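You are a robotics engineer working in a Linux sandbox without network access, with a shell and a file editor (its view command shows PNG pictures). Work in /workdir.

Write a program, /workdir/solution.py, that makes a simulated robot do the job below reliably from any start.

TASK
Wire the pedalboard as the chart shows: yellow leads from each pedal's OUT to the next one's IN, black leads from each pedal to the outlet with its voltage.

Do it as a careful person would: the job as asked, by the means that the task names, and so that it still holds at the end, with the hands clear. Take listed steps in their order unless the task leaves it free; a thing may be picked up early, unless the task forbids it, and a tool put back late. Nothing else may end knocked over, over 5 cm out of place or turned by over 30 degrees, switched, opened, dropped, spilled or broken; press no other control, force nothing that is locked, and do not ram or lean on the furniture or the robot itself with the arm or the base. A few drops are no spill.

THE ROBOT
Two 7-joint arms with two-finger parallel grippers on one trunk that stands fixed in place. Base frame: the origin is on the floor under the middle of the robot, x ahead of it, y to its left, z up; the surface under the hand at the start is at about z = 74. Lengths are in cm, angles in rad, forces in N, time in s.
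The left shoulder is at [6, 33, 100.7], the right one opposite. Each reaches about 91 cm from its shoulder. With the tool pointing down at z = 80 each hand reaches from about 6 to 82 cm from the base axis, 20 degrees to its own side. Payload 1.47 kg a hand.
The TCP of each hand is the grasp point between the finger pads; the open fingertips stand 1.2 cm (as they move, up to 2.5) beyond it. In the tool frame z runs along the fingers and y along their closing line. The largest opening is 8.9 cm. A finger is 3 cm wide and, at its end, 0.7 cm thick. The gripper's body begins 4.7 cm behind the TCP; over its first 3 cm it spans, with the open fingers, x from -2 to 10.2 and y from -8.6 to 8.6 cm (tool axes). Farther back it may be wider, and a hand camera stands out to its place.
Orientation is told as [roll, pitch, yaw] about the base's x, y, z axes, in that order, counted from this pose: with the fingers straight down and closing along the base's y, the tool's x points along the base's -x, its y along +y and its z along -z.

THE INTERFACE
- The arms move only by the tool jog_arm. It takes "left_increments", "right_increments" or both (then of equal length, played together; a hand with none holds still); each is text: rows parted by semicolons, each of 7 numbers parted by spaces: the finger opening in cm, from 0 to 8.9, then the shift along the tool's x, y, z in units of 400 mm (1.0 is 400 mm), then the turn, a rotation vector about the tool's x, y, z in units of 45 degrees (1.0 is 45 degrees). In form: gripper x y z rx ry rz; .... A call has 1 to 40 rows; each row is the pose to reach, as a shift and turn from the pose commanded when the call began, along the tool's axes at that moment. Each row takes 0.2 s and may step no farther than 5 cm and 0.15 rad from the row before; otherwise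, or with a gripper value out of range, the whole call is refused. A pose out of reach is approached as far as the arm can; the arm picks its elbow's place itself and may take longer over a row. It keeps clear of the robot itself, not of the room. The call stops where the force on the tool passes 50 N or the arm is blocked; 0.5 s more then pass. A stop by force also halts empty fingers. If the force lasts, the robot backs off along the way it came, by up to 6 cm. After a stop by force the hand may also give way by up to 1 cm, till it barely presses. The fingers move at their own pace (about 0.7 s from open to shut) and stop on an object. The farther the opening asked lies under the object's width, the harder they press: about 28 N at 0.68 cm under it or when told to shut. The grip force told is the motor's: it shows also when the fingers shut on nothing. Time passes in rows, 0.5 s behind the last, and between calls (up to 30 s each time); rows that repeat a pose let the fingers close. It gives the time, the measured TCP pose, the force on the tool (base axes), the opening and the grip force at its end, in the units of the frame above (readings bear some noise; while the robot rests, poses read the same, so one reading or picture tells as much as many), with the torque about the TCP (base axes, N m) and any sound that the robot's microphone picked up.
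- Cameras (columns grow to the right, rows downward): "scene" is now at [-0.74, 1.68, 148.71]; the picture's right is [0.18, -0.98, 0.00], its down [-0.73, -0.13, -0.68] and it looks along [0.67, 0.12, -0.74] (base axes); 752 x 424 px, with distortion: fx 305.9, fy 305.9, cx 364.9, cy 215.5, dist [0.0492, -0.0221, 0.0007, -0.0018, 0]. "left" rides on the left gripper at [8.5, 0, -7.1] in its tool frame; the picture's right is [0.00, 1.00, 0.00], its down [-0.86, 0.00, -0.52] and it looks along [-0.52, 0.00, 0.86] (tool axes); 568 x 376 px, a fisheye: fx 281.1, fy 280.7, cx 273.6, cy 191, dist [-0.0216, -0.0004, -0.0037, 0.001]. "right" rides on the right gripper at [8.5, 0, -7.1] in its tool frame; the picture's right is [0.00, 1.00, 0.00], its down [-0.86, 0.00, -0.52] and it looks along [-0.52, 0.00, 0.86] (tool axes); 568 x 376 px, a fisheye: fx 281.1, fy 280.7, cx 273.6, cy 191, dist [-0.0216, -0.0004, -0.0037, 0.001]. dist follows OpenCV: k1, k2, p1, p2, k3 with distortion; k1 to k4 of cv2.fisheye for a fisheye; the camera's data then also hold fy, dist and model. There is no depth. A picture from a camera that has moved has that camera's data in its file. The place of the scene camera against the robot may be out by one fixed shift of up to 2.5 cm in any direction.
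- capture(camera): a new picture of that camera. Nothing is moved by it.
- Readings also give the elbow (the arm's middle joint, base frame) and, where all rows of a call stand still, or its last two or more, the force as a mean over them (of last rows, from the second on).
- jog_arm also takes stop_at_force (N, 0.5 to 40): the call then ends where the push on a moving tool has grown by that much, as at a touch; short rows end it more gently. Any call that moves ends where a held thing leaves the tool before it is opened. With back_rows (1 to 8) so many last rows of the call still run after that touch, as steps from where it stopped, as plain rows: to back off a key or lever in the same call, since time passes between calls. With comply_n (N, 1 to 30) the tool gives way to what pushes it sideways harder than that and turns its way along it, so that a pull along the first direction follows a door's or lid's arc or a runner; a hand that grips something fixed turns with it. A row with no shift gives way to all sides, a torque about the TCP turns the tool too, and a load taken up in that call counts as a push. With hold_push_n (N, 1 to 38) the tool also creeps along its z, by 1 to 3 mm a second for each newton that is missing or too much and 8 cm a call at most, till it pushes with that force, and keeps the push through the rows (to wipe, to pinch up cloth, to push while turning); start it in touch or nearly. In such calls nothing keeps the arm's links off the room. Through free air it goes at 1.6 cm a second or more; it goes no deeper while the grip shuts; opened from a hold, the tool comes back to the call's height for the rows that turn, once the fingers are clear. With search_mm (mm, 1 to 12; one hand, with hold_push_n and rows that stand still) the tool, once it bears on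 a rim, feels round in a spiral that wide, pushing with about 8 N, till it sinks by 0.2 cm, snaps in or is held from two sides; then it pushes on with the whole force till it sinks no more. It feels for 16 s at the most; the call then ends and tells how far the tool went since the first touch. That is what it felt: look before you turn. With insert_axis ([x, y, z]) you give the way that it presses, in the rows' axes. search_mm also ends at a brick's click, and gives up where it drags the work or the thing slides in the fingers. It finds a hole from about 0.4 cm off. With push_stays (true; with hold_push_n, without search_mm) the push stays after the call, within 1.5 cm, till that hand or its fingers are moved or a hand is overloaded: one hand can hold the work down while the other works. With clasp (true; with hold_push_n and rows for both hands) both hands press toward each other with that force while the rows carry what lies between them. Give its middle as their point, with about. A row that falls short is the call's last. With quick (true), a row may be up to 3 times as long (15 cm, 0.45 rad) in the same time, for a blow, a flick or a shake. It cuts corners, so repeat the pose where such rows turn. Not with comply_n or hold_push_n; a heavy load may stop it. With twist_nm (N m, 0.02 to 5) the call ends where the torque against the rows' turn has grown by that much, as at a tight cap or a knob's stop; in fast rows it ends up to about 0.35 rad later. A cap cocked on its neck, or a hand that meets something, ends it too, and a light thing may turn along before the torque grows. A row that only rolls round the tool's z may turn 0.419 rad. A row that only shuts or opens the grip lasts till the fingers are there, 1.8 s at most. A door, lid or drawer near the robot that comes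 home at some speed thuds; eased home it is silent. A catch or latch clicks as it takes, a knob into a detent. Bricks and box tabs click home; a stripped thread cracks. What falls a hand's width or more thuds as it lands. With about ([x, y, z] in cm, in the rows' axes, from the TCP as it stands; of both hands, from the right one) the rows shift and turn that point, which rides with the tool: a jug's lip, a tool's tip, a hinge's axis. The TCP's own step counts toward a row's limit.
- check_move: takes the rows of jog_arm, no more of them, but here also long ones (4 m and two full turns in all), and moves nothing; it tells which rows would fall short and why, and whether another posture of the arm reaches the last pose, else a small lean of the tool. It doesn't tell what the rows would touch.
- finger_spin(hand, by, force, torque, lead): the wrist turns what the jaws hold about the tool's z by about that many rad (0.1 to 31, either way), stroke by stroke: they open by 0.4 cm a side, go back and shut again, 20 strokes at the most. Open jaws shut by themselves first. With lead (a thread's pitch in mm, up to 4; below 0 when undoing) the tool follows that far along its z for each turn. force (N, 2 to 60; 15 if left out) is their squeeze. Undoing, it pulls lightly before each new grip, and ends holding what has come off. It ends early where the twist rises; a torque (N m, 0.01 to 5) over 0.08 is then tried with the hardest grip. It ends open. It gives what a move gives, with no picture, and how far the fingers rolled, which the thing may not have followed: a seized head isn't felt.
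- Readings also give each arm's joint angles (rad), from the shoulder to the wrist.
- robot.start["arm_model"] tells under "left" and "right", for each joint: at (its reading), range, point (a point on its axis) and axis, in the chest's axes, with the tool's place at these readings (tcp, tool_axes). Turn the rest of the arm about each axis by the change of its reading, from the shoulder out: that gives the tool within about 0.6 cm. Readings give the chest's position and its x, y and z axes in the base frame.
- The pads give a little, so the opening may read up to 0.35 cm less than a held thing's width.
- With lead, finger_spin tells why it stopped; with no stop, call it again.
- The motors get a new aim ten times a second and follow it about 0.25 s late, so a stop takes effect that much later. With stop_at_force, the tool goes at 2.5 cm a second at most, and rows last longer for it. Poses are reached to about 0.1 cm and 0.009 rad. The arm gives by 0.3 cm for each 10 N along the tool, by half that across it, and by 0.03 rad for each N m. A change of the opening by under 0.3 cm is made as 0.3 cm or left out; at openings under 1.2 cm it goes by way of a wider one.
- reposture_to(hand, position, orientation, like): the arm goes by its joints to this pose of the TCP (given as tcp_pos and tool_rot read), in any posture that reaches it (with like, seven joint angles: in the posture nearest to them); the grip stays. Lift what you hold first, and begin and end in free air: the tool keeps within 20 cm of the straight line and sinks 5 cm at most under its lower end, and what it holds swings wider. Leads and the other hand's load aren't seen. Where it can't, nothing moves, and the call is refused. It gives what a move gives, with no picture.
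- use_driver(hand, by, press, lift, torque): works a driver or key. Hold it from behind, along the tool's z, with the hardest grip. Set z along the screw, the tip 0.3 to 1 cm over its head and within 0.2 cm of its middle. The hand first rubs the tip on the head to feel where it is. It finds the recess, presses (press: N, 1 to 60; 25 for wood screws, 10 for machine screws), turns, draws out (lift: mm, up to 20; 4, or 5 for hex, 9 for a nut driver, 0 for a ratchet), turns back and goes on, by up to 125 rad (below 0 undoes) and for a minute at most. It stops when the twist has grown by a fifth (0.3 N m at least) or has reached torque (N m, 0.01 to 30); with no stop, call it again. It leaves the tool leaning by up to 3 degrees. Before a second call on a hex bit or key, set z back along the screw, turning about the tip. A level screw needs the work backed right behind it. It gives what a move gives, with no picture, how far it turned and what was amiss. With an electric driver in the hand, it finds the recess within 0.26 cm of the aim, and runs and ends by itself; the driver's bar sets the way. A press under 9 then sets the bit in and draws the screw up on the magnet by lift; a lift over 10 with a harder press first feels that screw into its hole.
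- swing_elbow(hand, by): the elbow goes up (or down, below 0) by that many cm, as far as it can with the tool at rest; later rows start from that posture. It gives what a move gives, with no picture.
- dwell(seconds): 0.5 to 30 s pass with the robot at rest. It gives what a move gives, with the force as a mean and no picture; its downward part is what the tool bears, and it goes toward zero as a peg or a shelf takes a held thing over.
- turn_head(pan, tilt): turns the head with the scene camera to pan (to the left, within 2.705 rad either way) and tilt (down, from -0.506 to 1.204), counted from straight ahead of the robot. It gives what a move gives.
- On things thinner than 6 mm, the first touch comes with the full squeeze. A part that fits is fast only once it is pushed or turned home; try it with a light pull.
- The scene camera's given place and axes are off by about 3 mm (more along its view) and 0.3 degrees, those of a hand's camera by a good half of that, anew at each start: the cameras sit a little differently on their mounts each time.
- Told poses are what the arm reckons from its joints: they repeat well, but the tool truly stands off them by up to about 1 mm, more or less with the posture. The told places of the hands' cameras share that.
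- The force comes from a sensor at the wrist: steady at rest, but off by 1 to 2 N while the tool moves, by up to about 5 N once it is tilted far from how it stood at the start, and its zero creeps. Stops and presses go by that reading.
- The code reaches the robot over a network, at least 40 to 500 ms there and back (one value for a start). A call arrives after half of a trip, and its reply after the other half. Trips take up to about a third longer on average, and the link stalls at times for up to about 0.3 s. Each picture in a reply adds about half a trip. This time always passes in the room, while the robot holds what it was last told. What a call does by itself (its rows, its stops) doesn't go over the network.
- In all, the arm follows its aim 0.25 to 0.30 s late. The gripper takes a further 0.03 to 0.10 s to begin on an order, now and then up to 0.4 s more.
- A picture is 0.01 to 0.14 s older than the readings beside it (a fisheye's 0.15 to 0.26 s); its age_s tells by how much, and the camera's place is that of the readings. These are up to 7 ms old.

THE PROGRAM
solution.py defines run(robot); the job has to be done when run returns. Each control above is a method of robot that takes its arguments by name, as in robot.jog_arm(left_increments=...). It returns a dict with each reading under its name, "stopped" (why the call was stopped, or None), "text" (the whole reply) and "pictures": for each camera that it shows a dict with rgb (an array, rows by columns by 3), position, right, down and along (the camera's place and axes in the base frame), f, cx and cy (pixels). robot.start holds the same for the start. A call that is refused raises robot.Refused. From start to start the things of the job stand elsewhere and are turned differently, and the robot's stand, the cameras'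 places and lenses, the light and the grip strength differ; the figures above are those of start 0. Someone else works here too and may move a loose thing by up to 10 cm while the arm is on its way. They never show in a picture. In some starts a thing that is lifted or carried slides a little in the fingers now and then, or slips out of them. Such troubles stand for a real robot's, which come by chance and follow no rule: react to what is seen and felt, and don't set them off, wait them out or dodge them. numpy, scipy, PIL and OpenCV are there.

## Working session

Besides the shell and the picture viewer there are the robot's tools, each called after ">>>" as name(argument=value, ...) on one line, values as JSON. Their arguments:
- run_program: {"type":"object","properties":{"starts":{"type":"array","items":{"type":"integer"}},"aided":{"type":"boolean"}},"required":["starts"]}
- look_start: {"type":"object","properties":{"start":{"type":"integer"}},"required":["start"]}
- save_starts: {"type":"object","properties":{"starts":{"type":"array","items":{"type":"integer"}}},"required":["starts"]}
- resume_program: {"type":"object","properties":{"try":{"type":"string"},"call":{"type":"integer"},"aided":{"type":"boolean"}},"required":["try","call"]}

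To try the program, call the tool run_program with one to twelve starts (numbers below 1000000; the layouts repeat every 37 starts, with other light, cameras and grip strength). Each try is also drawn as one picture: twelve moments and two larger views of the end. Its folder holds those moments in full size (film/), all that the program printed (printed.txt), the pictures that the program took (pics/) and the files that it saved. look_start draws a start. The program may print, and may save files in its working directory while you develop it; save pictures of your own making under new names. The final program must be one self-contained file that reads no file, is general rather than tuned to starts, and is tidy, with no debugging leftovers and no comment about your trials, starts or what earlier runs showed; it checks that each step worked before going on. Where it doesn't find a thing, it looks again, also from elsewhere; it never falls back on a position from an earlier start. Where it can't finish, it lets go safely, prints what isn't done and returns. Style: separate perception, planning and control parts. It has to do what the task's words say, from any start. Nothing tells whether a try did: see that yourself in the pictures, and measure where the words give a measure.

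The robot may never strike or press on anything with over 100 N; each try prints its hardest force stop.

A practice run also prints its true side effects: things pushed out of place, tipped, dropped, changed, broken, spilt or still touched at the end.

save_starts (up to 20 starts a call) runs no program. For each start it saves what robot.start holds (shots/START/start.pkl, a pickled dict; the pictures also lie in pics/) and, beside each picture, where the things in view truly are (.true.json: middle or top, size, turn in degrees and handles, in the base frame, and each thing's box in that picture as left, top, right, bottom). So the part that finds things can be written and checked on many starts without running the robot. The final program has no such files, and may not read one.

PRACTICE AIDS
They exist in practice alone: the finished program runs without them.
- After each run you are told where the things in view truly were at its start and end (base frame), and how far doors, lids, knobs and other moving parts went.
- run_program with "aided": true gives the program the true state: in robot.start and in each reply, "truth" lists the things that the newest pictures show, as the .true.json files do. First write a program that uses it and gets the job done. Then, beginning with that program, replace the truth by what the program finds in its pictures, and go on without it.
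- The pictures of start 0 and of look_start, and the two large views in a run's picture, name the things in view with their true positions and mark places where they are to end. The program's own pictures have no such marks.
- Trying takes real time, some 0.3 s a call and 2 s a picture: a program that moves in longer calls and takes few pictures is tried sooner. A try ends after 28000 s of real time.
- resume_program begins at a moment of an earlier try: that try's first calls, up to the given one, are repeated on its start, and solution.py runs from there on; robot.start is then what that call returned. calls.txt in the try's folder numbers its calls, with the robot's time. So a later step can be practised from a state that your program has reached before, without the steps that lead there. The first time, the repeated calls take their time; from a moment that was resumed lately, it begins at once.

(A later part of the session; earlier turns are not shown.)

```bash
cd /workdir && cat src/30_plan.py
```

```text
# -------------------------------------------------------------------- planning

CARRY_RISE, HOVER_RISE, CLEAR_RISE, TRAVEL_RISE = 8.5, 9.5, 12.5, 19.0
LEAST_MARGIN, CROWDED, HANDS_APART = 1.5, 0.07, 16.4
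GRIP_BACK, BACK_OUT, HANGING_TILT = 2.2, 4.0, 0.6
HAUL_RISE, HAUL_SWINGS = 9.5, (1.45, 0.3, -0.7, 1.55)


def reach_margin(shoulder, pose):
    """How far the wrist is inside the shell that the arm reaches."""
    fingers = pose.axes[:, 2]
    way = shoulder - (pose.at - 24.7 * fingers)
    span = np.hypot(np.linalg.norm(np.cross(way, fingers)) - 7.6, way @ fingers)
    return min(64.9 - span, span - 12.0)


def reach_cost(shoulder, *poses):
    margin = min(reach_margin(shoulder, pose) for pose in poses)
    return np.inf if margin < LEAST_MARGIN else 0.3 * ramp(margin, 5.0, LEAST_MARGIN)


def within_reach(shoulder, pose):
    """The nearest pose at this height that the arm reaches with ease."""
    outward = ahead(bearing(pose.at - shoulder))
    for shift in sorted(np.arange(-40, 20.0), key=abs):
        if reach_margin(shoulder, pose.moved(shift * outward)) > 2.5:
            return pose.moved(shift * outward)
    return pose


def unwound(shoulder, at, heading):
    """This heading, with the whole turns that keep the wrist within its range."""
    azimuth = bearing(at - shoulder)
    return azimuth + wrap(heading - azimuth)


def hits_board(pose, opening, board, taken):
    """Whether the gripper at this pose would touch the board, a pedal or a seated plug."""
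    half = opening / 2
    outline = [(1.6, half + 0.7, 2.5), (1.6, half + 1.2, 1.8), (1.6, half + 1.3, 0.0), (1.6, half + 1.9, -1.4),
               (1.5, 4.6, -2.6), (1.5, 5.8, -3.8)]
    parts = [box_corners((-x, 0, x), np.linspace(-y, y, 7), (z,)) for x, y, z in outline]
    parts.append(box_corners(np.linspace(-3.0, 10.2, 8), np.linspace(-7, 7, 9), (-4.7,)))
    points = pose.at + np.concatenate(parts) @ pose.axes.T
    (u, v), rise, spare = board.local(points), points[:, 2] - TABLE_Z, 0.5
    over = board.distance(points) < spare + 0.3
    hit = (over & (rise < PEDAL_RISE + spare)) | (over & (u > 2.0) & (rise < KNOB_RISE + spare))
    for socket in taken:
        hit |= (u > -BARREL - BOOT - spare) & (u < 0) & (abs(v - SOCKETS[socket]) < 1.1) & (rise < SOCKET_RISE + 1.1)
    return hit.any()


def plan_order(board, plugs):
    """The links in the order of work, each with the place along the board at which to look for its lead.

    The patch leads, whose loose plugs these are, are used from left to right as they lie,
    but a link whose finished loop would cover the next lead waits until that one is used.
    """
    us, vs = board.local(np.reshape([plug.middle for plug in plugs], (-1, 3)))
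    places = np.percentile(vs, (100, 50, 0)) if len(plugs) > 4 else [1.3 * link.place for link in PATCH_LINKS]

    def covers(link, place):
        return np.any((us > -16) & (vs < place - 5) & (vs > SOCKETS[link.sockets[1]] - 3.5))

    return dict(sorted(zip(PATCH_LINKS, places), key=lambda pair: covers(*pair))
                + [(link, 30 * np.sign(link.place)) for link in POWER_LINKS])


def plan_steadying(board, socket, shoulder):
    """Poses, best first, at which the hand of this shoulder bears on a bare top while the other works at the socket."""
    poses = []
    for u, v in BARE_TOPS:
        apart, touch = np.sign(shoulder[1]) * (v - SOCKETS[socket]), board.point(u, v, PEDAL_RISE)
        for tilt in np.arange(0.1, 0.9, 0.1) if apart > HANDS_APART else ():
            pose = Pose(touch, bearing(touch - shoulder), tilt)
            pose = pose.moved(-pose.axes @ [-1.2, 0.0, FINGER_REACH])
            if reach_margin(shoulder, pose.moved(5.0 * UP)) > 3.0:
                poses.append((0.1 * apart + 0.6 * max(18.0 - apart, 0) + 2 * tilt, pose))
                break
    return [pose for _, pose in sorted(poses, key=lambda pair: pair[0])]


@dataclass
class Grasp:
    """One way to take a plug; direct if the same hand can also seat it."""
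    hand: str
    plug: Plug
    socket: str
    pose: Pose
    opening: float
    crowding: float
    direct: bool
    cost: float


def hold_for(kind, tilt, back, aside):
    """The hold with the fingertips just off the table and the pads' middle so far back from the shoulder."""
    lift = 0.06 + 1.2 * np.sin(tilt)
    held = Held(kind, np.array([0.0, aside, FINGER_REACH - (kind.radius - lift) / np.cos(tilt)]), tilt)
    held.shoulder = held.shoulder + back * held.way
    return held


def plan_grasp(table, plug, socket, arm, taken):
    """This arm's best way to take the plug for that socket, or None."""
    board, kind, grasps = table.board, plug.kind, []
    heading = unwound(arm.shoulder, plug.middle, plug.heading)
    steadied = 0.0 if plan_steadying(board, socket, arm.shoulder * [1, -1, 1]) else np.inf
    for tilt, back, (slack, shift) in itertools.product((0.1, 0.25), (GRIP_BACK, 2.5),
                                                        ((1.2, 0.0), (0.8, 0.0), (1.0, 0.2), (1.0, -0.2))):
        held, opening = hold_for(kind, tilt, back, arm.camera_bias), 2 * kind.radius + slack
        aside = shift * ahead(heading + np.pi / 2)
        pose = held.pose_for(plug.shoulder + aside, heading)
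        cost = reach_cost(arm.shoulder, pose)
        if np.isinf(cost) or hits_board(pose, opening, board, taken):
            continue
        onward = steadied + reach_cost(arm.shoulder, held.pose_for(board.socket(socket), board.heading))
        crowding = table.crowding(plug.along(-back), heading, kind.radius + 0.4, opening / 2 + 0.85, shift)
        cost += min(onward, 2.5) + 12 * crowding + 2 * tilt + 0.3 * back - 0.2 * slack + 0.2 * abs(shift) - 0.62
        grasps.append(Grasp(arm.hand, plug, socket, pose, opening, crowding, np.isfinite(onward), cost))
    return min(grasps, key=lambda grasp: grasp.cost, default=None)


def plan_run_in(table, grasp, arm, taken):
    """How far ahead of the grasp the fingers are to come down, to slide back from there; and the crowding there.

    From above the plug, a cord that arches over it shows behind it. Sliding fingers push such a cord away.
    """
    plug, options = grasp.plug, []
    for run in (0.0, 2.4, 3.8):
        landing = grasp.pose.moved(run * ahead(plug.heading))
        if not run or is_free(landing, grasp.opening, table.board, arm, taken):
            under, behind = (table.crowding(plug.along(run - GRIP_BACK - back), plug.heading, plug.kind.radius + 0.4,
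                                            grasp.opening / 2 + 0.85, 0.0) for back in (0.0, 2.0))
            under = under if run else grasp.crowding
            options.append((under + 0.5 * behind + 0.012 * run, run, under))
    log('  RUNIN', np.array(options).round(2).tolist())  #DEV
    return min(options)[1:]


def cord_costs(table, plug, plugs):
    """The other plugs that show clearly, each with the cost of following this plug's cord to it."""
    others = [other for other in plugs if other is not plug and other.score > 0.65]
    _, reached = table.follow(plug.kind, plug.tail, plug.heading + np.pi, others)
    return {other: cost for other, (cost, _) in zip(others, reached)}


def find_twin(table, plug, plugs):
    """The other plug of a loose lead: the one its cord runs to, else the one that lies beside it."""
    costs = {other: min(cost, 9 + 2 * abs(np.linalg.norm(other.middle - plug.middle) - 4.0)
                        + 2 * abs((other.middle - plug.middle) @ ahead(plug.heading))
                        + 4 * abs(wrap(other.heading - plug.heading)))
             for other, cost in cord_costs(table, plug, plugs).items()}
    return min(costs, key=costs.get) if min(costs.values(), default=np.inf) < 16 else None


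def without_untouched(table, plugs, bystanders):
    """The plugs and the bystanders, each without the leads that still lie with both ends where they lay."""
    in_place = [plug for plug in plugs if any(plug.is_like(other) for other in bystanders)]
    untouched = [plug for plug in in_place if find_twin(table, plug, in_place)]
    return [[plug for plug in group if not any(plug.is_like(other) for other in untouched)]
            for group in (plugs, bystanders)]


def rate_mates(table, kind, anchor, plugs, bystanders, sightings):
    """What one view tells of the other end of the lead in the anchor socket, as (doubt, cord's path, plug or None).

    A plug is the mate if the cord leads to it far better than to any other loose plug. It is the mate too
    if there is one plug more within the cord's reach than the bystanders account for, and it fits best by far.
    The sightings gather, over the views, each plug's cost of being tied to the anchor and to another loose plug.
    """
    def merit(plug):
        tie = min(tie for other, (_, tie) in sightings.items() if other.is_like(plug))
        return (tie - sightings[plug][0]
                - 10 * any(plug.is_like(other) for other in bystanders) - 10 * ramp(plug.score, 0.75, 0.55))

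    tail = table.board.tail(anchor)
    plugs, moved = without_untouched(table, plugs, bystanders)
    near, expected = ([plug for plug in group if np.linalg.norm(plug.tail - tail) < kind.cord + 2]
                      for group in (plugs, moved))
    shown, reached = table.follow(kind, tail, table.board.heading + np.pi, near)
    sightings.update({plug: (min(cost, 25.0), min([25.0, *cord_costs(table, plug, plugs).values()]))
                      for plug, (cost, _) in zip(near, reached)})
    log('  MATES', len(shown) / 2, 'expected', len(expected), [(np.array(table.board.local(p.middle)).round(1).tolist(), round(float(p.heading), 1), round(float(p.score), 2), round(float(c), 1), round(float(merit(p)), 1)) for p, (c, _) in zip(near, reached)])  #DEV
    guesses = [(40 - 0.25 * len(shown), shown, None)]
    if near:
        best, (cost, path) = max(zip(near, reached), key=lambda pair: merit(pair[0]))
        rivals = [plug for plug in sightings if plug is not best and (plug in near or not plug.is_like(best, 2.5))]
        first, second = merit(best), max(map(merit, rivals), default=-np.inf)
        undercut = any(sightings[plug][0] < cost for plug in rivals)
        surplus = sum(plug.score > 0.72 for plug in near) > len(expected)
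        if first > 10 and first > second + (10 if undercut else 4):
            guesses.append((0.0, path, best))
        elif surplus and first > -5 and first > second + 10:
            guesses.append((min(cost, 22) - 14, path if cost < 60 else shown, best))
        elif first > -5 and cost < 22:
            guesses.append((cost + 8, path, None))
    return min(guesses, key=lambda guess: guess[0])


def is_mixed_up(table, link, plugs):
    """Whether the plugs seated for this link are of two leads: no cord joins them, and one runs to a loose plug."""
    costs = np.array([[cost for cost, _ in table.reach_from(link.kind, *sockets, plugs)]
                      for sockets in itertools.permutations(link.sockets)])
    return costs[:, 0].min() > 30 and np.any(costs[:, 1:] < 10)


def runs_under_board(table, ends):
    """Whether the cord of these plugs runs under the board, where it may lie round a foot."""
    paths = [table.follow(end.kind, end.tail, end.heading + np.pi)[0] for end in ends]
    paths = [path[:int(2 * ends[0].kind.cord / len(ends))] for path in paths]
    lost = [path[-1] + 3.0 * ahead(bearing(path[-1] - path[-4])) for path in paths if 4 < len(path) < 28]
    return table.board.distance(np.vstack(paths + lost)).min() < 1.0


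def crossings(plug, others):
    """For each place where this plug's cord crosses that of another: how much farther from its plug it lies."""
    backs = np.arange(0, 0.42 * plug.kind.cord, 0.5)
    leg, *legs = (end.along(-BARREL - BOOT - backs) for end in [plug, *others])
    meet = np.any([np.linalg.norm(leg[:, None] - other, axis=2) < 0.7 for other in legs], axis=0)
    return np.subtract.outer(backs, backs)[meet].ravel()


def find_stray(table, kind):
    """The path of a cord as far as it shows outside the finished ones, or None."""
    u, v = table.board.local(table.grid)
    cord = table.yellow if kind is PATCH else table.black * table.dark_line
    outside = ramp(np.maximum(abs(v) - 23, -u - 19), 0, 4) * (table.hidden == 0)
    evidence = cv2.blur(cord, (3, 3)) * outside * (table.room[1] > 1.5) * (u < BOARD_DEPTH)
    if evidence.max() < 0.5:
        return None
    point, headings = table.grid.reshape(-1, 3)[evidence.argmax()], np.radians(np.arange(0, 180, 10))
    lines = point + np.linspace(-1.5, 1.5, 13)[:, None, None] * ahead(headings)
    heading = headings[table.read(cord, lines).mean(0).argmax()]
    halves = [table.follow(kind, point, heading + turn)[0] for turn in (np.pi, 0)]
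    back, forth = (half[np.cumsum(table.read(outside, half) == 0) == 0] for half in halves)
    return np.vstack([back[::-1], forth[1:]]) if len(back) + len(forth) > 14 else None


def plan_draw(table, plug):
    """How far a patch lead is to be drawn pin first, to come out from under a power lead that lies across it."""
    path = table.follow(plug.kind, plug.tail, plug.heading + np.pi)[0][:int(2 * plug.kind.cord) - 6]
    behind, side = (plug.tail - path) @ ahead(plug.heading), ahead(run_of(path) + np.pi / 2)
    black = cv2.dilate(table.black * table.dark_line, disc(7))
    crossed = (behind > 2.0) & np.all([table.read(black, path + out * side) > 0.6 for out in (-1.7, 0, 1.7)], axis=0)
    return behind.max() - behind[crossed].min() + 3.5 if plug.kind is PATCH and crossed.any() else 0.0


def open_ground(table, points):
    """How well a plug could be taken at each of these places: 0 at best, else below."""
    from_leads, from_edge = (table.read(layer, points) for layer in table.room)
    from_board = table.board.distance(points)
    return (np.minimum(from_leads - 3.5, 0) + np.minimum(from_board - 10, 0) * 0.6
            + np.minimum(from_edge - 6, 0) * ramp(from_board, 5, 7))


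def spots_before(board):
    return board.point(*box_corners(np.arange(-26, -7.0), np.arange(-42, 43.0), (0,))[:, :2].T)


def plan_set_down(table, near, shoulders, tether=None):
    """A bare spot near this one within reach of all these shoulders, and within a tether (point, length)."""
    spots = spots_before(table.board)
    score = open_ground(table, spots) + 0.5 * open_ground(table, spots + 2.5 * ahead(table.board.heading))
    score -= 0.05 * np.linalg.norm((spots - near)[:, :2], axis=1)
    for shoulder in shoulders:
        distance = np.linalg.norm((spots - shoulder)[:, :2], axis=1)
        score -= np.maximum(distance - 65, 0) + np.maximum(30 - distance, 0)
    if tether:
        score -= 2 * np.maximum(np.linalg.norm(spots - tether[0], axis=1) - tether[1], 0)
    return spots[score.argmax()]


def plan_lift(board, kind, shoulder, start):
    """The poses that take a held lead out from the board and up over the table until it hangs free."""
    u, v = board.local(start.at)
    up = start.risen(10.0)
    high = replace(start, at=board.point(-18, np.clip(v, -28, 28), kind.cord + 8))
    return [up, within_reach(shoulder, up.moved(-max(u + 17, 0) * ahead(board.heading))), within_reach(shoulder, high)]


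def plan_hauls(board, kind, shoulder, start):
    """Ways to draw a lead out flat from round a foot of the board, each with the poses that slacken it first."""
    v, hauls = board.local(start.at)[1], []
    foot = board.point(1.5, FOOT_PLACE * np.sign(v) if abs(v) > 15 else v, HAUL_RISE)
    for swing in HAUL_SWINGS:
        way = board.heading + np.pi - np.sign(v) * swing
        slack, taut = (foot + length * ahead(way) for length in (18.0, kind.cord + 7))
        heading = unwound(shoulder, taut, way)
        hauls.append([within_reach(shoulder, Pose(at, heading, start.tilt)) for at in (slack, taut)])
    return hauls


def plan_landing(table, kind, socket, shoulder, tried):
    """Where the lower plug of a hanging lead is to touch down: on bare table, a cord's length from the socket."""
    spots, tail = spots_before(table.board), table.board.tail(socket)
    score = np.mean([open_ground(table, spots + share * (tail - spots)) for share in (0.0, 0.15, 0.3)], axis=0)
    score -= 0.5 * abs(np.linalg.norm(spots - tail, axis=1) - (kind.cord - 1))
    score -= 0.3 * abs(table.board.local(spots)[0] + 19)
    score -= 0.3 * np.maximum(np.linalg.norm((spots - shoulder)[:, :2], axis=1) - 62, 0)
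    for spot in tried:
        score -= 2.0 * ramp(np.linalg.norm(spots - spot, axis=1), 6, 2)
    return spots[score.argmax()]


def laying_arc(kind, shoulder, landing, goal):
    """The poses that lay a hanging lead out from the landing to the goal, taut, so that it can't fold up."""
    over = Pose(landing + (kind.cord + 8) * UP, goal.heading, HANGING_TILT)
    span = np.linalg.norm((goal.at - landing)[:2])
    arc = [over.toward(goal, share).risen(np.sqrt(max((kind.cord + 6 - 5 * share) ** 2 - (share * span) ** 2, 150)))
           for share in (0.25, 0.5, 0.75, 0.9)]
    return [within_reach(shoulder, pose) for pose in [over] + arc] + [goal]


@dataclass
class Cord:
    """A cord as one view shows it: its path, with each point's distance along it from the loose plug's middle.

    The plug is None if it doesn't show; the tether is where the other end is fast, if it is.
    """
    kind: Kind
    path: np.ndarray
    leashes: np.ndarray
    plug: Plug = None
    tether: np.ndarray = None

    @property
    def arcs(self):
        """Each point's distance along the cord from its other end."""
        return self.kind.cord + STUB - self.leashes


@dataclass
class Lay:
    """A new way for a cord to lie: the place and the turn for each point of its path, and its plug's place."""
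    points: np.ndarray
    turns: np.ndarray
    plug: np.ndarray


def run_of(path):
    """The heading at each point of a path, counting whole turns."""
    return np.unwrap(bearing(np.gradient(ndimage.gaussian_filter1d(path, 1.5, axis=0, mode='nearest'), axis=0)))


def is_on_top(table, point):
    return table.read(table.room[1], point[None])[0] > 0.8


def shifted_lays(table, cord):
    """A loose lead moved as it is, so that its plug comes to other places."""
    spots = spots_before(table.board)
    apart = np.linalg.norm(spots - cord.plug.middle, axis=1)
    best = np.argsort(0.1 * apart + 9 * (apart < 5) - open_ground(table, spots))[:150:5]
    return [Lay(cord.path + spot - cord.plug.middle, np.zeros(len(cord.path)), spot) for spot in spots[best]]


def trailed_lays(cord):
    """A cord dragged straight off from where it is lost to sight, so that its hidden plug comes after it."""
    end = cord.path[cord.leashes.argmin()]
    return [Lay(end + np.outer(cord.leashes + out, way), np.zeros(len(cord.path)), end + out * way)
            for out in (4.0, 7.0, 11.0) for way in ahead(np.radians(np.arange(0, 360, 15)))]


def swung_lays(board, cord):
    """A lead with one plug seated, led straight out and then round a wide bend, which it keeps by itself."""
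    steps, outward = np.arange(0, cord.kind.cord + STUB, 0.5), board.heading + np.pi
    index, run = np.minimum(np.round(2 * cord.arcs).astype(int), len(steps) - 1), run_of(cord.path)
    bent, lays = run - run[0] + wrap(run[0] - outward), []
    for share, side, swing in itertools.product((0.3, 0.45, 0.55), (-1, 1), np.radians(np.arange(50, 131, 20))):
        bend = side * swing * ramp(steps - share * cord.kind.cord, -5, 5)
        points = cord.tether - SOCKET_RISE * UP + 0.47 * np.cumsum(ahead(outward + bend), axis=0)
        lays.append(Lay(points[index], bend[index] - bent, points[-1]))
    return lays


@dataclass
class Tug:
    """Where to pinch a cord, or else a plug, and where to take it, so that the plug comes to lie on bare table."""
    hand: str
    pinch: Pose
    opening: float
    cost: float
    plug: Plug = None
    goal: Pose = None


def pinch_at(point, heading, tilt=0.0):
    """The pose with the fingertips on the table at this place."""
    tips = Pose(point, heading, tilt).risen(1.2 * abs(np.sin(tilt)))
    return tips.moved(-FINGER_REACH * tips.axes[:, 2])


def is_free(pose, opening, board, arm, taken):
    return (abs(pose.heading - bearing(pose.at - arm.shoulder)) < 3.15
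            and np.isfinite(reach_cost(arm.shoulder, pose)) and not hits_board(pose, opening, board, taken))


def cord_pinches(table, cord, arm, taken):
    """This arm's pinches on the cord, each with the index of its point on the path."""
    kind, run, pinches = cord.kind, run_of(cord.path), []
    for k in np.flatnonzero((cord.leashes > 4.5) & (cord.leashes < kind.cord - 8))[::2]:
        point = table.view.flatten(cord.path[k], TABLE_Z + kind.cord_radius)
        cost = 30 * table.crowding(point, run[k], kind.cord_radius + 0.45, 1.8, 0.0) + 0.2 * cord.leashes[k]
        if is_on_top(table, point):
            pinches += [(Tug(arm.hand, pinch_at(point, heading), 2.2, cost), k)
                        for heading in wrap(run[k]) + np.pi * np.arange(-2, 3)]
    return [(tug, k) for tug, k in pinches if is_free(tug.pinch, tug.opening, table.board, arm, taken)]


def plug_pinches(table, plug, arm, taken):
    """This arm's best pinches on a plug, anywhere on its barrel and with the hand leaning as it has to."""
    opening, pinches = 2 * plug.kind.radius + 1.0, []
    for heading in plug.heading + np.pi * np.arange(-2, 3):
        options = []
        for back, tilt in itertools.product((3.0, 2.2, 1.3, 0.4, -0.4), (0.0, 0.25, -0.25, 0.45)):
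            pinch = pinch_at(plug.along(-back), heading, tilt)
            if is_free(pinch, opening, table.board, arm, taken):
                crowding = table.crowding(plug.along(-back), heading, plug.kind.radius + 0.4, opening / 2 + 0.85, 0.0)
                cost = 1.0 + 30 * crowding + abs(tilt) + 0.2 * abs(back - 1.3)
                options.append(Tug(arm.hand, pinch, opening, cost, plug))
        pinches += sorted(options, key=lambda tug: tug.cost)[:2]
    return pinches


def plan_tugs(table, cord, lays, arm, taken):
    """This arm's tugs on a lead, by its cord or by the plug if that is known, toward one of the lays."""
    grounds, tugs = open_ground(table, np.array([lay.plug for lay in lays])), []
    pinches = cord_pinches(table, cord, arm, taken)
    pinches += [(tug, -1) for tug in plug_pinches(table, cord.plug, arm, taken)] if cord.plug else []
    for (tug, k), (lay, ground) in itertools.product(pinches, zip(lays, grounds)):
        goal = pinch_at(lay.plug if tug.plug else lay.points[k], tug.pinch.heading + lay.turns[k], tug.pinch.tilt)
        turn, travel = abs(lay.turns[k]), np.linalg.norm(goal.at - tug.pinch.at)
        cost = tug.cost - ground + 0.2 * turn + 3 * max(turn - 2.6, 0) + 0.05 * travel * bool(tug.plug)
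        slack = cord.tether is None or tug.plug or np.linalg.norm((goal.at - cord.tether)[:2]) < cord.arcs[k]
        if slack and is_on_top(table, goal.at) and is_free(goal, tug.opening, table.board, arm, taken):
            tugs.append(replace(tug, goal=goal, cost=cost + 0.01 * np.linalg.norm(tug.pinch.at - arm.shoulder)))
    return tugs
```

```bash
cd /workdir && sed -n 236,275p src/50_job.py; cat src/20_table.py
```

```text
            table = self.survey(kind, u, v + side * shift)
            plugs = self.loose_plugs(table, kind)
            doubt, path, plug = rate_mates(table, kind, anchor, plugs, self.bystanders[link], sightings)
            guesses.append((doubt, table, path, plug))
            if doubt <= 0:
                break
        if min(guess[0] for guess in guesses) > 36:
            self.find_board()
        return min(guesses, key=lambda guess: guess[0])[1:]

    # ---- one plug

    def place(self, grasp, tether, hoist, draw=0.0):
        """Pick the plug up and seat it; tether is where its cord's other end is fast, if it is."""
        arm = self.arms[grasp.hand]
        held = self.pick(arm, grasp)
        if not held:
            self.misses.append(grasp.plug)
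            arm.withdraw()
            return
        self.lift(arm, held, draw)
        if grasp.direct:
            self.deliver(arm, held, grasp.socket, tether, hoist)
        else:
            self.set_down(arm, held, grasp.socket, tether)

    def deliver(self, arm, held, socket, tether, hoist):
        """Take the held plug to its socket and seat it; else lay it down and see whether the board has moved."""
        if self.carry(arm, held, socket, tether, hoist):
            view = arm.look()
            seen = self.check_hold(arm, held, view)
            if not seen:
                arm.let_go(held.kind)
                return
            if self.track_board(arm, view) and self.insert(arm, with_droop(view, seen), socket):
                return
        self.set_down(arm, held, socket, tether)
        self.find_board()

    def pick(self, arm, grasp):
def disc(radius):
    size = 2 * int(round(radius)) + 1
    return cv2.getStructuringElement(cv2.MORPH_ELLIPSE, (size, size))


def ramp(value, low, high):
    return np.clip((value - low) / (high - low), 0, 1)


def masked_blur(image, mask, sigma):
    """The image smoothed over the masked pixels alone, and carried on into the gaps between them."""
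    total, weight = 0.0, 1e-12
    for scale, share in ((1, 1.0), (4, 0.02), (16, 1e-4)):
        small = [cv2.resize(layer, None, fx=1 / (2 * scale), fy=1 / (2 * scale), interpolation=cv2.INTER_AREA)
                 for layer in (image * mask, mask)]
        blurred = [cv2.resize(cv2.GaussianBlur(layer, (0, 0), sigma / 2), image.shape[::-1]) for layer in small]
        total, weight = total + share * blurred[0], weight + share * blurred[1]
    return total / weight


class TableMap:
    """What one view shows of the leads, laid flat at the height of a lying plug."""
    SCALE = 8
    Z = TABLE_Z + 0.55

    def __init__(self, view, board):
        self.view, self.board = view, board
        span = min(1.4 * (view.position[2] - TABLE_Z), 42)
        self.grid = level_grid(*(view.position[:2, None] + [-span, span]).ravel(), self.Z, self.SCALE)
        self.origin = self.grid[0, 0]
        self.rgb = view.sample(self.grid)
        self.hidden = self._behind_board()
        self.seen = (view.sample(self.grid, view.open_pixels()) > 0.99) & (self.hidden == 0)
        self.finished = np.zeros(self.seen.shape, np.float32)
        self._classify()

    def cells(self, points):
        return (points[..., :2] - self.origin[:2]) * self.SCALE

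    def read(self, layer, points, outside=0.0):
        cells = np.moveaxis(self.cells(points), -1, 0)
        return ndimage.map_coordinates(layer, cells, np.float32, order=1, cval=outside)

    def colour(self, kind):
        return self.yellow if kind is PATCH else self.black

    def barrel(self, kind):
        return self.yellow if kind is PATCH else self.glossy_black

    def _behind_board(self):
        corners = box_corners((-0.5, BOARD_DEPTH), (-BOARD_HALF - 0.1, BOARD_HALF + 0.1), (1.4, 3.0))
        cases = box_corners((-0.1, BOARD_DEPTH), (-BOARD_HALF + 1.2, BOARD_HALF - 1.2), (PEDAL_RISE + 0.2,))
        flat = self.view.flatten(self.board.point(*np.r_[corners, cases].T), self.Z)
        hidden = np.zeros(self.grid.shape[:2], np.uint8)
        cv2.fillConvexPoly(hidden, cv2.convexHull(np.round(self.cells(flat)[:, ::-1]).astype(np.int32)), 1)
        return hidden

    def _find_top(self, blank):
        """The table top: the hull of the large blank patches."""
        _, labels, stats, _ = cv2.connectedComponentsWithStats(blank.astype(np.uint8))
        large = np.flatnonzero(stats[1:, cv2.CC_STAT_AREA] > 60 * self.SCALE ** 2) + 1
        top = np.zeros(blank.shape, np.uint8)
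        if len(large):
            cv2.fillConvexPoly(top, cv2.convexHull(cv2.findNonZero(np.isin(labels, large).astype(np.uint8))), 1)
        return top > 0

    def _classify(self):
        """Split the picture into table top, yellow, black and bare metal, each from 0 to 1."""
        red, green, blue = cv2.split(cv2.GaussianBlur(self.rgb, (0, 0), 0.6))
        u, v = self.board.local(self.grid)
        tint = cv2.GaussianBlur((blue - red) / (blue + red + 20), (0, 0), 1.2)
        sure = self.seen & (u > -22) & (abs(v) < 42)
        usual_tint, usual_blue = (np.median(layer[sure if sure.sum() > 500 else self.seen]) for layer in (tint, blue))
        blank = self.seen & (tint > 0.35 * usual_tint) & (blue > 0.35 * usual_blue)
        blank = cv2.morphologyEx(blank.astype(np.uint8), cv2.MORPH_OPEN, disc(3))
        self.top = self._find_top(blank)
        inner = (cv2.erode(blank, disc(2)) * self.top).astype(np.float32)
        light, warmth = (masked_blur(layer, inner, self.SCALE) + 1e-3 for layer in (green, red / (blue + 5)))

        on, bright = self.seen & self.top, green / light
        self.yellow = ramp(((red + green) / 2 - blue) / light, 0.0, 0.5) * on
        plain = ramp(self.yellow, 0.5, 0.1) * on
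        grey = ramp(red / (blue + 5) / warmth, 1.1, 1.3) * plain
        self.black = ramp(bright, 0.78, 0.52) * plain
        self.metal = np.maximum(grey * ramp(bright, 0.62, 0.88), ramp(bright, 1.15, 1.35) * plain)
        self.pin = np.maximum(self.metal, 0.8 * np.maximum(grey, self.black))
        self.glossy_black = np.maximum(self.black, grey * ramp(bright, 1.0, 0.8))
        self.dark_line = ramp(cv2.morphologyEx(np.minimum(bright, 1), cv2.MORPH_BLACKHAT, disc(4)), 0.1, 0.28) * plain
        self.thing = np.maximum(self.yellow, np.maximum(self.black, self.metal))

    def _plug_score(self, kind, shoulders, headings):
        """How well a plug of this kind fits at each of these places, at most 1; its pin may be under the board."""
        way, side = ahead(headings), ahead(headings + np.pi / 2)

        def mean(layer, alongs, acrosses):
            spots = np.array(list(itertools.product(alongs, acrosses)))
            points = shoulders[..., None, :] + spots[:, :1] * way[..., None, :] + spots[:, 1:] * side[..., None, :]
            return self.read(layer, points).mean(-1)

        colour, body = self.colour(kind), (-0.45, -1.0, -1.6, -2.2)
        barrel = mean(self.barrel(kind), body, (-kind.radius + 0.2, 0, kind.radius - 0.2))
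        beside = mean(colour, body, (-kind.radius - 0.3, kind.radius + 0.3))
        shine, pins = (self.pin, np.linspace(0.5, 2.7, 5)) if kind is PATCH else (self.metal, (0.3, 0.5, 0.7))
        pin = mean(shine, pins, (-0.1, 0.1)) - 0.5 * mean(shine, pins, (-0.7, 0.7))
        pin += 0.4 * mean(self.hidden, pins, (0.0,))
        boot = mean(self.black, (-3.1, -3.4), (-0.08, 0.08)) - 0.6 * mean(self.black, (-3.3, -3.6), (-0.7, 0.7))
        front = mean(self.barrel(kind), (0.6, 0.85), (-0.45, 0, 0.45))
        fit = 0.3 * barrel - 0.2 * beside + 0.45 * np.minimum(pin / 0.65, 1) + 0.25 * boot - 0.15 * front
        return fit - 1.5 * np.maximum(0.75 - barrel, 0) - np.maximum(0.2 - pin, 0)

    def plugs(self, kind):
        """The loose plugs of this kind."""
        kernel = disc(0.75 * kind.radius * self.SCALE).astype(np.float32)
        thick = cv2.filter2D(self.barrel(kind), -1, kernel / kernel.sum()) > 0.7
        middles = self.grid[::2, ::2][thick[::2, ::2]]
        if not len(middles):
            return []
        headings = np.radians(np.arange(0, 360, 10.0))
        shoulders = middles[:, None] + ahead(headings) * BARREL / 2
        scores = self._plug_score(kind, shoulders, np.broadcast_to(headings, shoulders.shape[:2]))
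        turns, scores = scores.argmax(1), scores.max(1)
        found = []
        while scores.max() > 0.35:
            best = scores.argmax()
            plug = self._refine(kind, shoulders[best, turns[best]], headings[turns[best]])
            scores[np.linalg.norm(middles - middles[best], axis=1) < 1.0] = 0
            if plug.score > 0.5 and not any(plug.overlaps(other) for other in found):
                found.append(plug)
        return found

    def find_again(self, plug):
        """This plug as this view shows it, or None."""
        return next((other for other in self.plugs(plug.kind) if other.is_like(plug, 1.6)), None)

    def _refine(self, kind, shoulder, heading):
        middle = shoulder - ahead(heading) * BARREL / 2
        moves = box_corners(*[np.arange(-2, 3)] * 3)
        for step in (0.16, 0.07):
            middles = middle + moves * [step, step, 0]
            headings = heading + moves[:, 2] * step / 2
            scores = self._plug_score(kind, middles + ahead(headings) * BARREL / 2, headings)
            weight = np.exp((scores - scores.max()) / 0.012)
            middle, heading = weight @ middles / weight.sum(), weight @ headings / weight.sum()
        middle = self.view.flatten(middle, TABLE_Z + kind.radius)
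        return Plug(kind, middle + ahead(heading) * BARREL / 2, wrap(heading), scores.max(),
                    np.linalg.norm(middle - self.view.position))

    def crowding(self, centre, heading, inner, outer, shift):
        """The share of the strips beside this line, where the fingers land and close, that is not bare table."""
        acrosses = np.r_[np.linspace(inner, outer + shift, 7), -np.linspace(inner, outer - shift, 7)]
        spots = np.array(list(itertools.product(np.linspace(-PAD_HALF, PAD_HALF, 17), acrosses)))
        points = centre + spots[:, :1] * ahead(heading) + spots[:, 1:] * ahead(heading + np.pi / 2)
        return np.mean(self.read(self.thing, points) > 0.55)

    def cord_beside(self, kind, point, heading):
        """The shift from this place onto the cord that runs by it with this heading, or None."""
        shifts = np.outer(np.linspace(-2.5, 2.5, 101), ahead(heading + np.pi / 2))
        stretch = point + np.outer(np.linspace(-0.8, 0.8, 9), ahead(heading))
        points = self.view.flatten(stretch + shifts[:, None], self.Z)
        cover = ndimage.gaussian_filter1d(self.read(self.colour(kind), points).mean(1), 3)
        best = np.argmax(cover - 0.15 * np.linalg.norm(shifts, axis=1))
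        return shifts[best] if cover[best] > 0.3 else None

    def room(self):
        """For each cell, how far it is from the nearest lead and from the table's edge."""
        leads = cv2.morphologyEx((np.maximum(self.yellow, self.black) > 0.55).astype(np.uint8), cv2.MORPH_OPEN, disc(1))
        top = np.pad(self.top.astype(np.uint8), 1)
        return (cv2.distanceTransform(1 - leads, cv2.DIST_L2, 3) / self.SCALE,
                cv2.distanceTransform(top, cv2.DIST_L2, 3)[1:-1, 1:-1] / self.SCALE)

    def reach_from(self, kind, socket, partner, plugs=()):
        """The cost and the path of following the cord from one socket to the partner socket, and to each plug."""
        board = self.board
        shoulder = self.view.flatten(board.tail(partner), self.Z) + (BARREL + BOOT) * ahead(board.heading)
        ends = [Plug(kind, shoulder, board.heading), *plugs]
        return self.follow(kind, board.tail(socket), board.heading + np.pi, ends)[1]

    def mark_finished(self, link):
        """Note where the cord of this finished link runs, so that it isn't taken for a loose one."""
        cost, path = self.reach_from(link.kind, *link.sockets)[0]
        if cost < 25:
            cv2.polylines(self.finished, [np.round(self.cells(path)[:, ::-1]).astype(np.int32)], False, 1.0, 5)

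    def follow(self, kind, start, heading, plugs=()):
        """Follow a cord from start, by a beam search for a smooth path along its colour.

        Gives the path as far as a loose cord shows, and for each of the plugs the cost and the path of reaching it.
        """
        step, turns = 0.5, np.linspace(-0.45, 0.45, 11)
        near_yellow = cv2.dilate(self.yellow, disc(2))
        dark = np.maximum(self.black, self.dark_line) * (1 - 0.5 * near_yellow)
        own, crossing = (self.yellow, self.black) if kind is PATCH else (dark, near_yellow)
        evidence = cv2.blur(np.maximum(own, 0.41 * crossing), (2, 2), anchor=(0, 0))
        misfit = np.where(self.seen & (self.room[1] > 0.5), 1 - np.minimum(evidence / 0.75, 1), 0.45)
        shifts = np.linspace(-0.4, 0.4, 5)
        paths = (self.view.flatten(start, self.Z) + shifts[:, None] * ahead(heading + np.pi / 2))[:, None]
        headings, bends, costs, borrowed = np.full(5, float(heading)), np.zeros(5), shifts ** 2, np.zeros(5)
        shown, gain, reached = paths[2] + np.outer((0, step), ahead(heading)), 0.0, [(np.inf, None)] * len(plugs)
        for count in range(1, int(1.25 * kind.cord / step)):
            parents, bend = np.repeat(np.arange(len(costs)), len(turns)), np.tile(turns, len(costs))
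            way = headings[parents] + bend
            ends = paths[parents, -1] + step * ahead(way)
            astray = self.read(misfit, ends, 0.45)
            cost = costs[parents] + astray + 2.0 * bend ** 2 + 2.0 * (bend - bends[parents]) ** 2
            order, grain = np.argsort(cost), np.where(astray > 0.44, 2.0, 1.0)[:, None]
            keys = (np.round(np.c_[ends[:, :2] / 0.25, way / 0.15] / grain) * grain)[order] @ [1e7, 1e3, 1]
            kept = order[np.sort(np.unique(keys, return_index=True)[1])[:900]]
            paths = np.concatenate([paths[parents[kept]], ends[kept, None]], 1)
            headings, bends, costs = way[kept], bend[kept], cost[kept]
            borrowed = borrowed[parents[kept]] + self.read(self.finished, ends[kept])
            gains = 0.35 * count - costs - 0.45 * borrowed
            if gains.max() > gain and count * step < 1.1 * kind.cord:
                shown, gain = paths[gains.argmax()], gains.max()
            for k, plug in enumerate(plugs):
                miss = np.linalg.norm(paths[:, -1, :2] - plug.tail[:2], axis=1)
                total = (costs + (miss / 0.6) ** 2 + (wrap(headings - plug.heading) / 0.6) ** 2
                         + ((count * step - kind.cord) / 3.5) ** 2)
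                if total.min() < reached[k][0]:
                    reached[k] = total.min(), paths[total.argmin()]
        return shown, reached
```

```bash
cd /workdir && cat src/00_head.py src/40_control.py; cat dev/e60.py dev/e61.py; ls runs 2>/dev/null | tail -20; ls
```

```text
"""Wire a pedalboard: three yellow patch leads and four black power leads.

Lengths are in cm and angles in rad, in the robot's base frame. The board's own
frame has u into the pedals' front faces and v along them, to the left.
A plug is held by its barrel with the hand camera over its pin.
"""
import functools
import itertools
from dataclasses import dataclass, replace

import cv2
import numpy as np
from scipy import ndimage
from scipy.optimize import least_squares
from scipy.spatial.transform import Rotation

# ------------------------------------------------------------------ the things


@dataclass(frozen=True)
class Kind:
    """The build of one kind of lead."""
    name: str
    pin: float          # length of the metal pin
    pin_radius: float
    radius: float       # of the barrel
    cord: float         # length from boot to boot
    cord_radius: float


PATCH = Kind('patch', 3.0, 0.32, 0.7, 25.5, 0.27)
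POWER = Kind('power', 1.0, 0.275, 0.6, 32.0, 0.18)
BARREL, BOOT = 2.6, 1.0
STUB = BARREL / 2 + BOOT    # from a plug's middle to its cord

TABLE_Z, TABLE_COLOUR = 74.0, (0.82, 1.0, 1.12)
BOARD_RISE, SOCKET_RISE, PEDAL_RISE, KNOB_RISE = 3.0, 4.73, 7.0, 8.8
BOARD_HALF, BOARD_DEPTH, FOOT_PLACE = 28.4, 12.5, 26.0
PEDAL_HALF, PEDAL_DEPTH = 4.6, 11.8

# The pedals in signal order: name, supply, place along the board, hue of the case.
PEDALS = (('FUZZ', '9V', 22.4, 18), ('PHASER', '18V', 12.0, 122),
          ('DELAY', '12V', -12.0, 215), ('REVERB', '24V', -22.4, 280))
OUTLETS = {'9V': 4.65, '18V': 1.55, '12V': -1.55, '24V': -4.65}
SOCKETS = {f'POWER {volts}': v for volts, v in OUTLETS.items()}
for _name, _volts, _v, _ in PEDALS:
    SOCKETS.update({f'{_name} IN': _v + 3.2, f'{_name} {_volts}': _v, f'{_name} OUT': _v - 3.2})

# Bare places (u, v) on the tops, clear of the knobs and footswitches.
BARE_TOPS = ([(4.0, v) for v in np.linspace(-4.2, 4.2, 7)]
             + [(8.0, pedal[2] + side) for pedal in PEDALS for side in (-2.9, 2.9)])


@dataclass(frozen=True)
class Link:
    """One lead of the chart."""
    kind: Kind
    sockets: tuple

    @property
    def place(self):
        return np.mean([SOCKETS[socket] for socket in self.sockets])


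# The power leads go from the outside in, so that no cord hangs before an outlet still to be used.
PATCH_LINKS = [Link(PATCH, (f'{a[0]} OUT', f'{b[0]} IN')) for a, b in zip(PEDALS, PEDALS[1:])]
POWER_LINKS = [Link(POWER, (f'{PEDALS[k][0]} {PEDALS[k][1]}', f'POWER {PEDALS[k][1]}')) for k in (0, 3, 1, 2)]
CHART = PATCH_LINKS + POWER_LINKS

# The gripper, in its tool frame.
PAD_HALF, FINGER_REACH = 1.6, 2.5
WIDE = 8.9
HANDS = ('left', 'right')

# -------------------------------------------------------------------- geometry

TOOL_DOWN = np.diag([-1.0, 1.0, -1.0])
UP = np.array([0.0, 0.0, 1.0])


def wrap(angle):
    return (angle + np.pi) % (2 * np.pi) - np.pi


def ahead(heading):
    """The level unit vector with this heading."""
    return np.stack(np.broadcast_arrays(np.cos(heading), np.sin(heading), 0.0), -1)


def bearing(vector):
    return np.arctan2(vector[..., 1], vector[..., 0])


def tool_axes(roll_pitch_yaw):
    return Rotation.from_euler('xyz', roll_pitch_yaw).as_matrix() @ TOOL_DOWN


@dataclass
class Pose:
    """A TCP pose: the heading of the camera's side, and the fingers' tilt that way."""
    at: np.ndarray
    heading: float
    tilt: float = 0.0

    @property
    def axes(self):
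        return tool_axes([0.0, self.tilt, self.heading + np.pi])

    def moved(self, shift):
        return Pose(self.at + shift, self.heading, self.tilt)

    def risen(self, rise):
        return Pose(np.r_[self.at[:2], TABLE_Z + rise], self.heading, self.tilt)

    def toward(self, other, share):
        return Pose(*(a + share * (b - a) for a, b in ((self.at, other.at), (self.heading, other.heading),
                                                       (self.tilt, other.tilt))))


@dataclass
class Board:
    """Where the middle of the pedals' front faces stands, and which way they face."""
    x: float
    y: float
    heading: float

    def point(self, u, v, rise=0.0):
        c, s = np.cos(self.heading), np.sin(self.heading)
        return np.stack(np.broadcast_arrays(self.x + u * c - v * s, self.y + u * s + v * c, TABLE_Z + rise), -1)

    def local(self, point):
        c, s = np.cos(self.heading), np.sin(self.heading)
        dx, dy = point[..., 0] - self.x, point[..., 1] - self.y
        return dx * c + dy * s, dy * c - dx * s

    def socket(self, name):
        return self.point(0.0, SOCKETS[name], SOCKET_RISE)

    def tail(self, name):
        """Where the cord leaves the plug in this socket."""
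        return self.point(-BARREL - BOOT, SOCKETS[name], SOCKET_RISE)

    def distance(self, point):
        """The level distance from the board's outline."""
        u, v = self.local(point)
        return np.hypot(np.maximum(np.maximum(-u, u - BOARD_DEPTH), 0), np.maximum(abs(v) - BOARD_HALF, 0))


@dataclass(eq=False)
class Plug:
    """A loose plug; its shoulder is where the pin leaves the barrel."""
    kind: Kind
    shoulder: np.ndarray
    heading: float
    score: float = 0.0
    range: float = 0.0

    def along(self, distance):
        return self.shoulder + np.multiply.outer(distance, ahead(self.heading))

    @property
    def middle(self):
        return self.along(-BARREL / 2)

    @property
    def tail(self):
        return self.along(-BARREL - BOOT)

    def overlaps(self, other):
        """Whether both are sightings of the same barrel, or of the same pin."""
        way = other.middle - self.middle
        return (abs(way @ ahead(self.heading)) < 2.2 and abs(way @ ahead(self.heading + np.pi / 2)) < 0.9
                or np.linalg.norm(other.shoulder - self.shoulder) < 0.9)

    def is_like(self, other, within=1.2):
        return np.linalg.norm(other.middle - self.middle) < within and abs(wrap(other.heading - self.heading)) < 0.5
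# --------------------------------------------------------------------- control


class Arm:
    """One arm with its gripper and its camera; what the robot hears goes into the shared set of sounds."""
    MOST_ROWS, MOST_TURN = 40, 0.14

    def __init__(self, robot, hand, sounds):
        self.robot, self.hand, self.sounds = robot, hand, sounds
        self.side = 1 if hand == 'left' else -1
        self.shoulder = np.array(robot.start['chest position']) + [6.0, 33.0 * self.side, 0.0]
        self.reading, self.opening = robot.start, WIDE
        self.turn = -np.pi * self.side
        self.sightings, self.setbacks, self.gains = [0.0], [0.0], None
        self.aim, self.rest = None, 0.0

    def read(self, name):
        return np.array(self.reading[f'{self.hand}_{name}'], float)

    def listen(self, reply):
        self.sounds.update(sound for sound in ('snap', 'pop') if sound in str(reply.get('heard')))
        return reply

    @property
    def axes(self):
        return tool_axes(self.read('tool_rot'))

    @property
    def pose(self):
        """The measured pose; its heading counts whole turns of the wrist."""
        x = self.axes[:, 0]
        return Pose(self.read('tcp_pos'), self.turn + wrap(bearing(x) - self.turn), np.arcsin(x[2]))

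    @property
    def gap(self):
        return float(self.read('finger_gap'))

    @property
    def stopped(self):
        return bool(self.reading.get('stopped'))

    @property
    def camera_bias(self):
        """How far to the side of the fingers' middle this camera shows the plugs held there."""
        return float(np.median(self.sightings))

    def look(self):
        """A new view, in the white balance of this camera's first one."""
        picture = self.listen(self.robot.capture(camera=self.hand))['pictures'][self.hand]
        keep(self, picture)  #DEV
        view = View(picture, self.read('tcp_pos'), self.axes, self.gap, np.median(self.setbacks))
        self.gains = white_balance(view) if self.gains is None else self.gains
        view.rgb = view.rgb * self.gains
        return view

    def play(self, targets, **options):
        """Play one row for each target (place, axes); True unless the call was stopped."""
        at, axes = self.aim or (self.read('tcp_pos'), self.axes)
        rows = []
        for place, turned in targets:
            shift = axes.T @ (place - at) / 40
            turn = Rotation.from_matrix(axes.T @ turned).as_rotvec() / (np.pi / 4)
            rows.append(' '.join(f'{value:.6f}' for value in (self.opening, *shift, *turn)))
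        self.reading = self.listen(self.robot.jog_arm(**{f'{self.hand}_increments': '; '.join(rows)}, **options))
        self.aim = None
        return not self.stopped

    def jog(self, poses, **options):
        """Play one row for each pose; True unless the call was stopped."""
        whole = self.play([(pose.at, pose.axes) for pose in poses], **options)
        at, heading = self.read('tcp_pos'), bearing(self.axes[:, 0])
        self.turn = min(poses, key=lambda p: np.linalg.norm(p.at - at) + 10 * abs(wrap(p.heading - heading))).heading
        told(self, 'jog', len(poses), poses[-1], options)  #DEV
        return whole

    def nudge(self, shift, turn=np.zeros(3), shares=(1.0, 1.0)):
        """Shift and turn the aim, which a loaded arm falls short of; True unless the call was stopped."""
        at, axes = self.aim or (self.read('tcp_pos'), self.axes)
        aims = [(at + share * shift, Rotation.from_rotvec(share * turn).as_matrix() @ axes) for share in shares]
        if self.play(aims):
            self.aim = aims[-1]
        told(self, 'nudge', len(aims), Pose(aims[-1][0], 0.0), {})  #DEV
        return bool(self.aim)

    def relax(self):
        """Stop pushing, and stay in place."""
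        if self.aim:
            self.jog([self.pose.moved(share * (self.aim[0] - self.pose.at)) for share in (0.5, 0.0, 0.0)])

    def move(self, *waypoints, opening=None, step=4.0, **options):
        """Go through the waypoints in straight lines; True if the last one was reached."""
        self.opening = self.opening if opening is None else opening
        poses, last = [], self.pose
        for goal in waypoints:
            turn = np.hypot(goal.heading - last.heading, goal.tilt - last.tilt)
            count = int(np.ceil(max(np.linalg.norm(goal.at - last.at) / step, turn / self.MOST_TURN, 1)))
            poses += [last.toward(goal, k / count) for k in range(1, count + 1)]
            last = goal
        for first in range(0, len(poses), self.MOST_ROWS):
            if not self.jog(poses[first:first + self.MOST_ROWS], **options):
                return False
        return self.is_at(last)

    def is_at(self, pose, within=0.5):
        now = self.pose
        return np.linalg.norm(now.at - pose.at) < within and abs(now.heading - pose.heading) < 0.05

    def grip(self, opening):
        self.move(self.pose, opening=opening)

    def travel(self, pose):
        """Take the empty hand to a pose well above the table, with the elbow up and the wrist unwound."""
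        azimuth = bearing(pose.at - self.shoulder)
        roll = np.clip(pose.heading - azimuth, -3.0, 3.0)
        like = [-self.side * azimuth, 0.3, 0.0, 2.0, 0.0, 0.7, self.side * roll]
        try:
            self.reading = self.listen(self.robot.reposture_to(
                hand=self.hand, position=pose.at.tolist(), like=like,
                orientation=[0.0, pose.tilt, float(wrap(pose.heading + np.pi))]))
        except self.robot.Refused as why:
            log('REFUSED', why); _CALLS[0] += 1  #DEV
            return self.move(pose)
        self.turn = pose.heading
        told(self, 'travel', 0, pose, {})  #DEV
        return self.is_at(pose)

    def settle(self, pose):
        """Take out what the last move left over, and note the force at rest."""
        for _ in range(2):
            if np.linalg.norm(self.pose.at - pose.at) > 0.1:
                self.jog([pose])
        self.rest = self.read('force')

    def lower(self, pose, force=8.0):
        """Come down to the pose, ever more slowly and feeling the way; gives how far above it the hand ended."""
        above = self.pose.at[2] - pose.at[2]
        if above > 2.5:
            self.move(pose.moved(2.0 * UP), step=2.5)
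        creep = [pose.moved(rise * UP) for rise in (0.5, 0.36, 0.24, 0.12) if rise < above]
        self.move(*creep, pose, step=0.5, stop_at_force=force)
        return self.pose.at[2] - pose.at[2]

    def come_round(self, pose, opening, run):
        """Bring the open fingers down to the pose, or so far ahead of it and then back; True if nothing bars them."""
        landing = pose.moved(run * ahead(pose.heading))
        self.move(landing.moved(5.0 * UP), landing.moved(2.0 * UP), opening=opening, step=2.5)
        if run:
            self.move(landing.moved(0.25 * UP), pose.moved(0.25 * UP), step=0.5, stop_at_force=6.0)
        return not self.stopped and self.lower(pose) < 0.3

    def drag(self, start, *waypoints):
        """Take what the fingers pinch along and release it; if it snags, give slack to any loop that they caught."""
        self.move(start, *waypoints, step=0.5, stop_at_force=5.0)
        snagged = np.linalg.norm((self.pose.at - waypoints[-1].at)[:2]) > 1.0
        self.grip(3.5)
        if snagged:
            share = 3.0 / max(np.linalg.norm(start.at - self.pose.at), 3.0)
            self.move(self.pose.toward(start, share), step=0.5, stop_at_force=8.0)

    def withdraw(self):
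        """Take the fingers straight up clear of the board, and open them wide there so that no cord stays caught.

        From among the loops on the table they rise gently, and open further if one of those holds them.
        """
        for opening in (self.opening, 3.5, 5.0) if self.pose.at[2] < TABLE_Z + SOCKET_RISE else ():
            if self.move(self.pose.risen(CLEAR_RISE), opening=max(opening, self.opening), step=0.5, stop_at_force=5.0):
                break
        pose = self.pose
        if pose.at[2] < TABLE_Z + CLEAR_RISE - 0.5:
            pose = pose.risen(CLEAR_RISE)
            self.move(pose)
        if pose.at[2] < TABLE_Z + TRAVEL_RISE - 0.5:
            self.move(pose, within_reach(self.shoulder, pose.risen(TRAVEL_RISE)), opening=WIDE, step=2.5)

    def let_go(self, kind):
        self.grip(2 * kind.radius + 0.7)
        self.withdraw()

    def touch_down(self, pose):
        """Set the shut fingers gently down at this pose; True if something bears them there."""
        self.move(pose.moved(2.8 * UP), opening=0.0, step=2.5)
        if self.lower(pose.moved(0.5 * UP), 4.0) > 0.3:
            return False
        self.move(pose.moved(-0.7 * UP), step=0.12, stop_at_force=4.0)
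        return self.stopped

    def press_down(self, backward):
        """Press with 25 to 35 N on what the fingers rest on, drawing a little backward, until relaxed."""
        way = 0.21 * (backward - ahead(self.pose.heading)) - UP
        return any(self.nudge(depth * way / np.linalg.norm(way), shares=(0.5, 1.0, 1.0)) for depth in (3.25, 2.6))

    def push_home(self, home, pin, most):
        """Push the plug on in small steps, straight and giving way to side loads, until it snaps in or sticks."""
        way = ahead(home.heading)
        for _ in range(16):
            force = self.read('force') - self.rest
            push, short = -force @ way, (home.at - self.pose.at) @ way
            log('  PUSH', short, force, self.pose.tilt - home.tilt, self.pose.heading - home.heading, self.gap, 'other', np.array(self.reading[('left' if self.side < 0 else 'right') + '_force']))  #DEV
            if 'snap' in self.sounds or short < -0.8 or push > (most if short < pin - 0.35 else 14.0):
                break
            straighten = 0.7 * Rotation.from_matrix(home.axes @ self.axes.T).as_rotvec()
            if not self.nudge(0.4 * way + (force + push * way) / 22, straighten):
                break
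        self.relax()
def run(robot):
    job = Job(robot)
    job.find_board()
    job.order.update({link: 30 * np.sign(link.place) for link in POWER_LINKS})
    job.TRIES = 3
    for link in (CHART[3], CHART[4]):
        job.wire(link)
        log('AFTER'); job.survey(POWER, -13, 30 * np.sign(link.place))
    job.finish()
def run(robot):
    job = Job(robot)
    job.find_board()
    near = lambda x, y: np.hypot(job.board.x - x, job.board.y - y) < 1.0
    job.TRIES = 6
    if near(60.6, 7.95) or near(67.5, 3.1):
        job.order.update({link: 30 * np.sign(link.place) for link in POWER_LINKS})
        fake = Link(POWER, ('POWER 9V', 'PHASER 18V'))
        job.order[fake], job.bystanders[fake] = 30, []
        for link in (CHART[3], fake):
            for _ in range(4):
                if link.sockets[0] not in job.taken:
                    log('SETUP', link.sockets)
                    job.first_end(link)
        del job.order[fake], job.bystanders[fake]
        job.wire(CHART[5])
        job.wire(CHART[3])
    else:
        job.choose_order()
        for link in job.left_over():
            if link in CHART[1:3]:
                job.wire(link)
    log('END'); [job.survey(None, -17, v) for v in (12, -12)]
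    job.finish()
045_start259
045_start271
045_start280
045_start281
045_start282
045_start283
045_start284
045_start286
045_start287
045_start288
045_start291
045_start295
046_start198
046_start203
046_start232
046_start241
046_start252
046_start280
046_start281
046_start284
build.py
dev
mont.py
pics
runs
shots
solution.py
src
start0
stats.py
v
```

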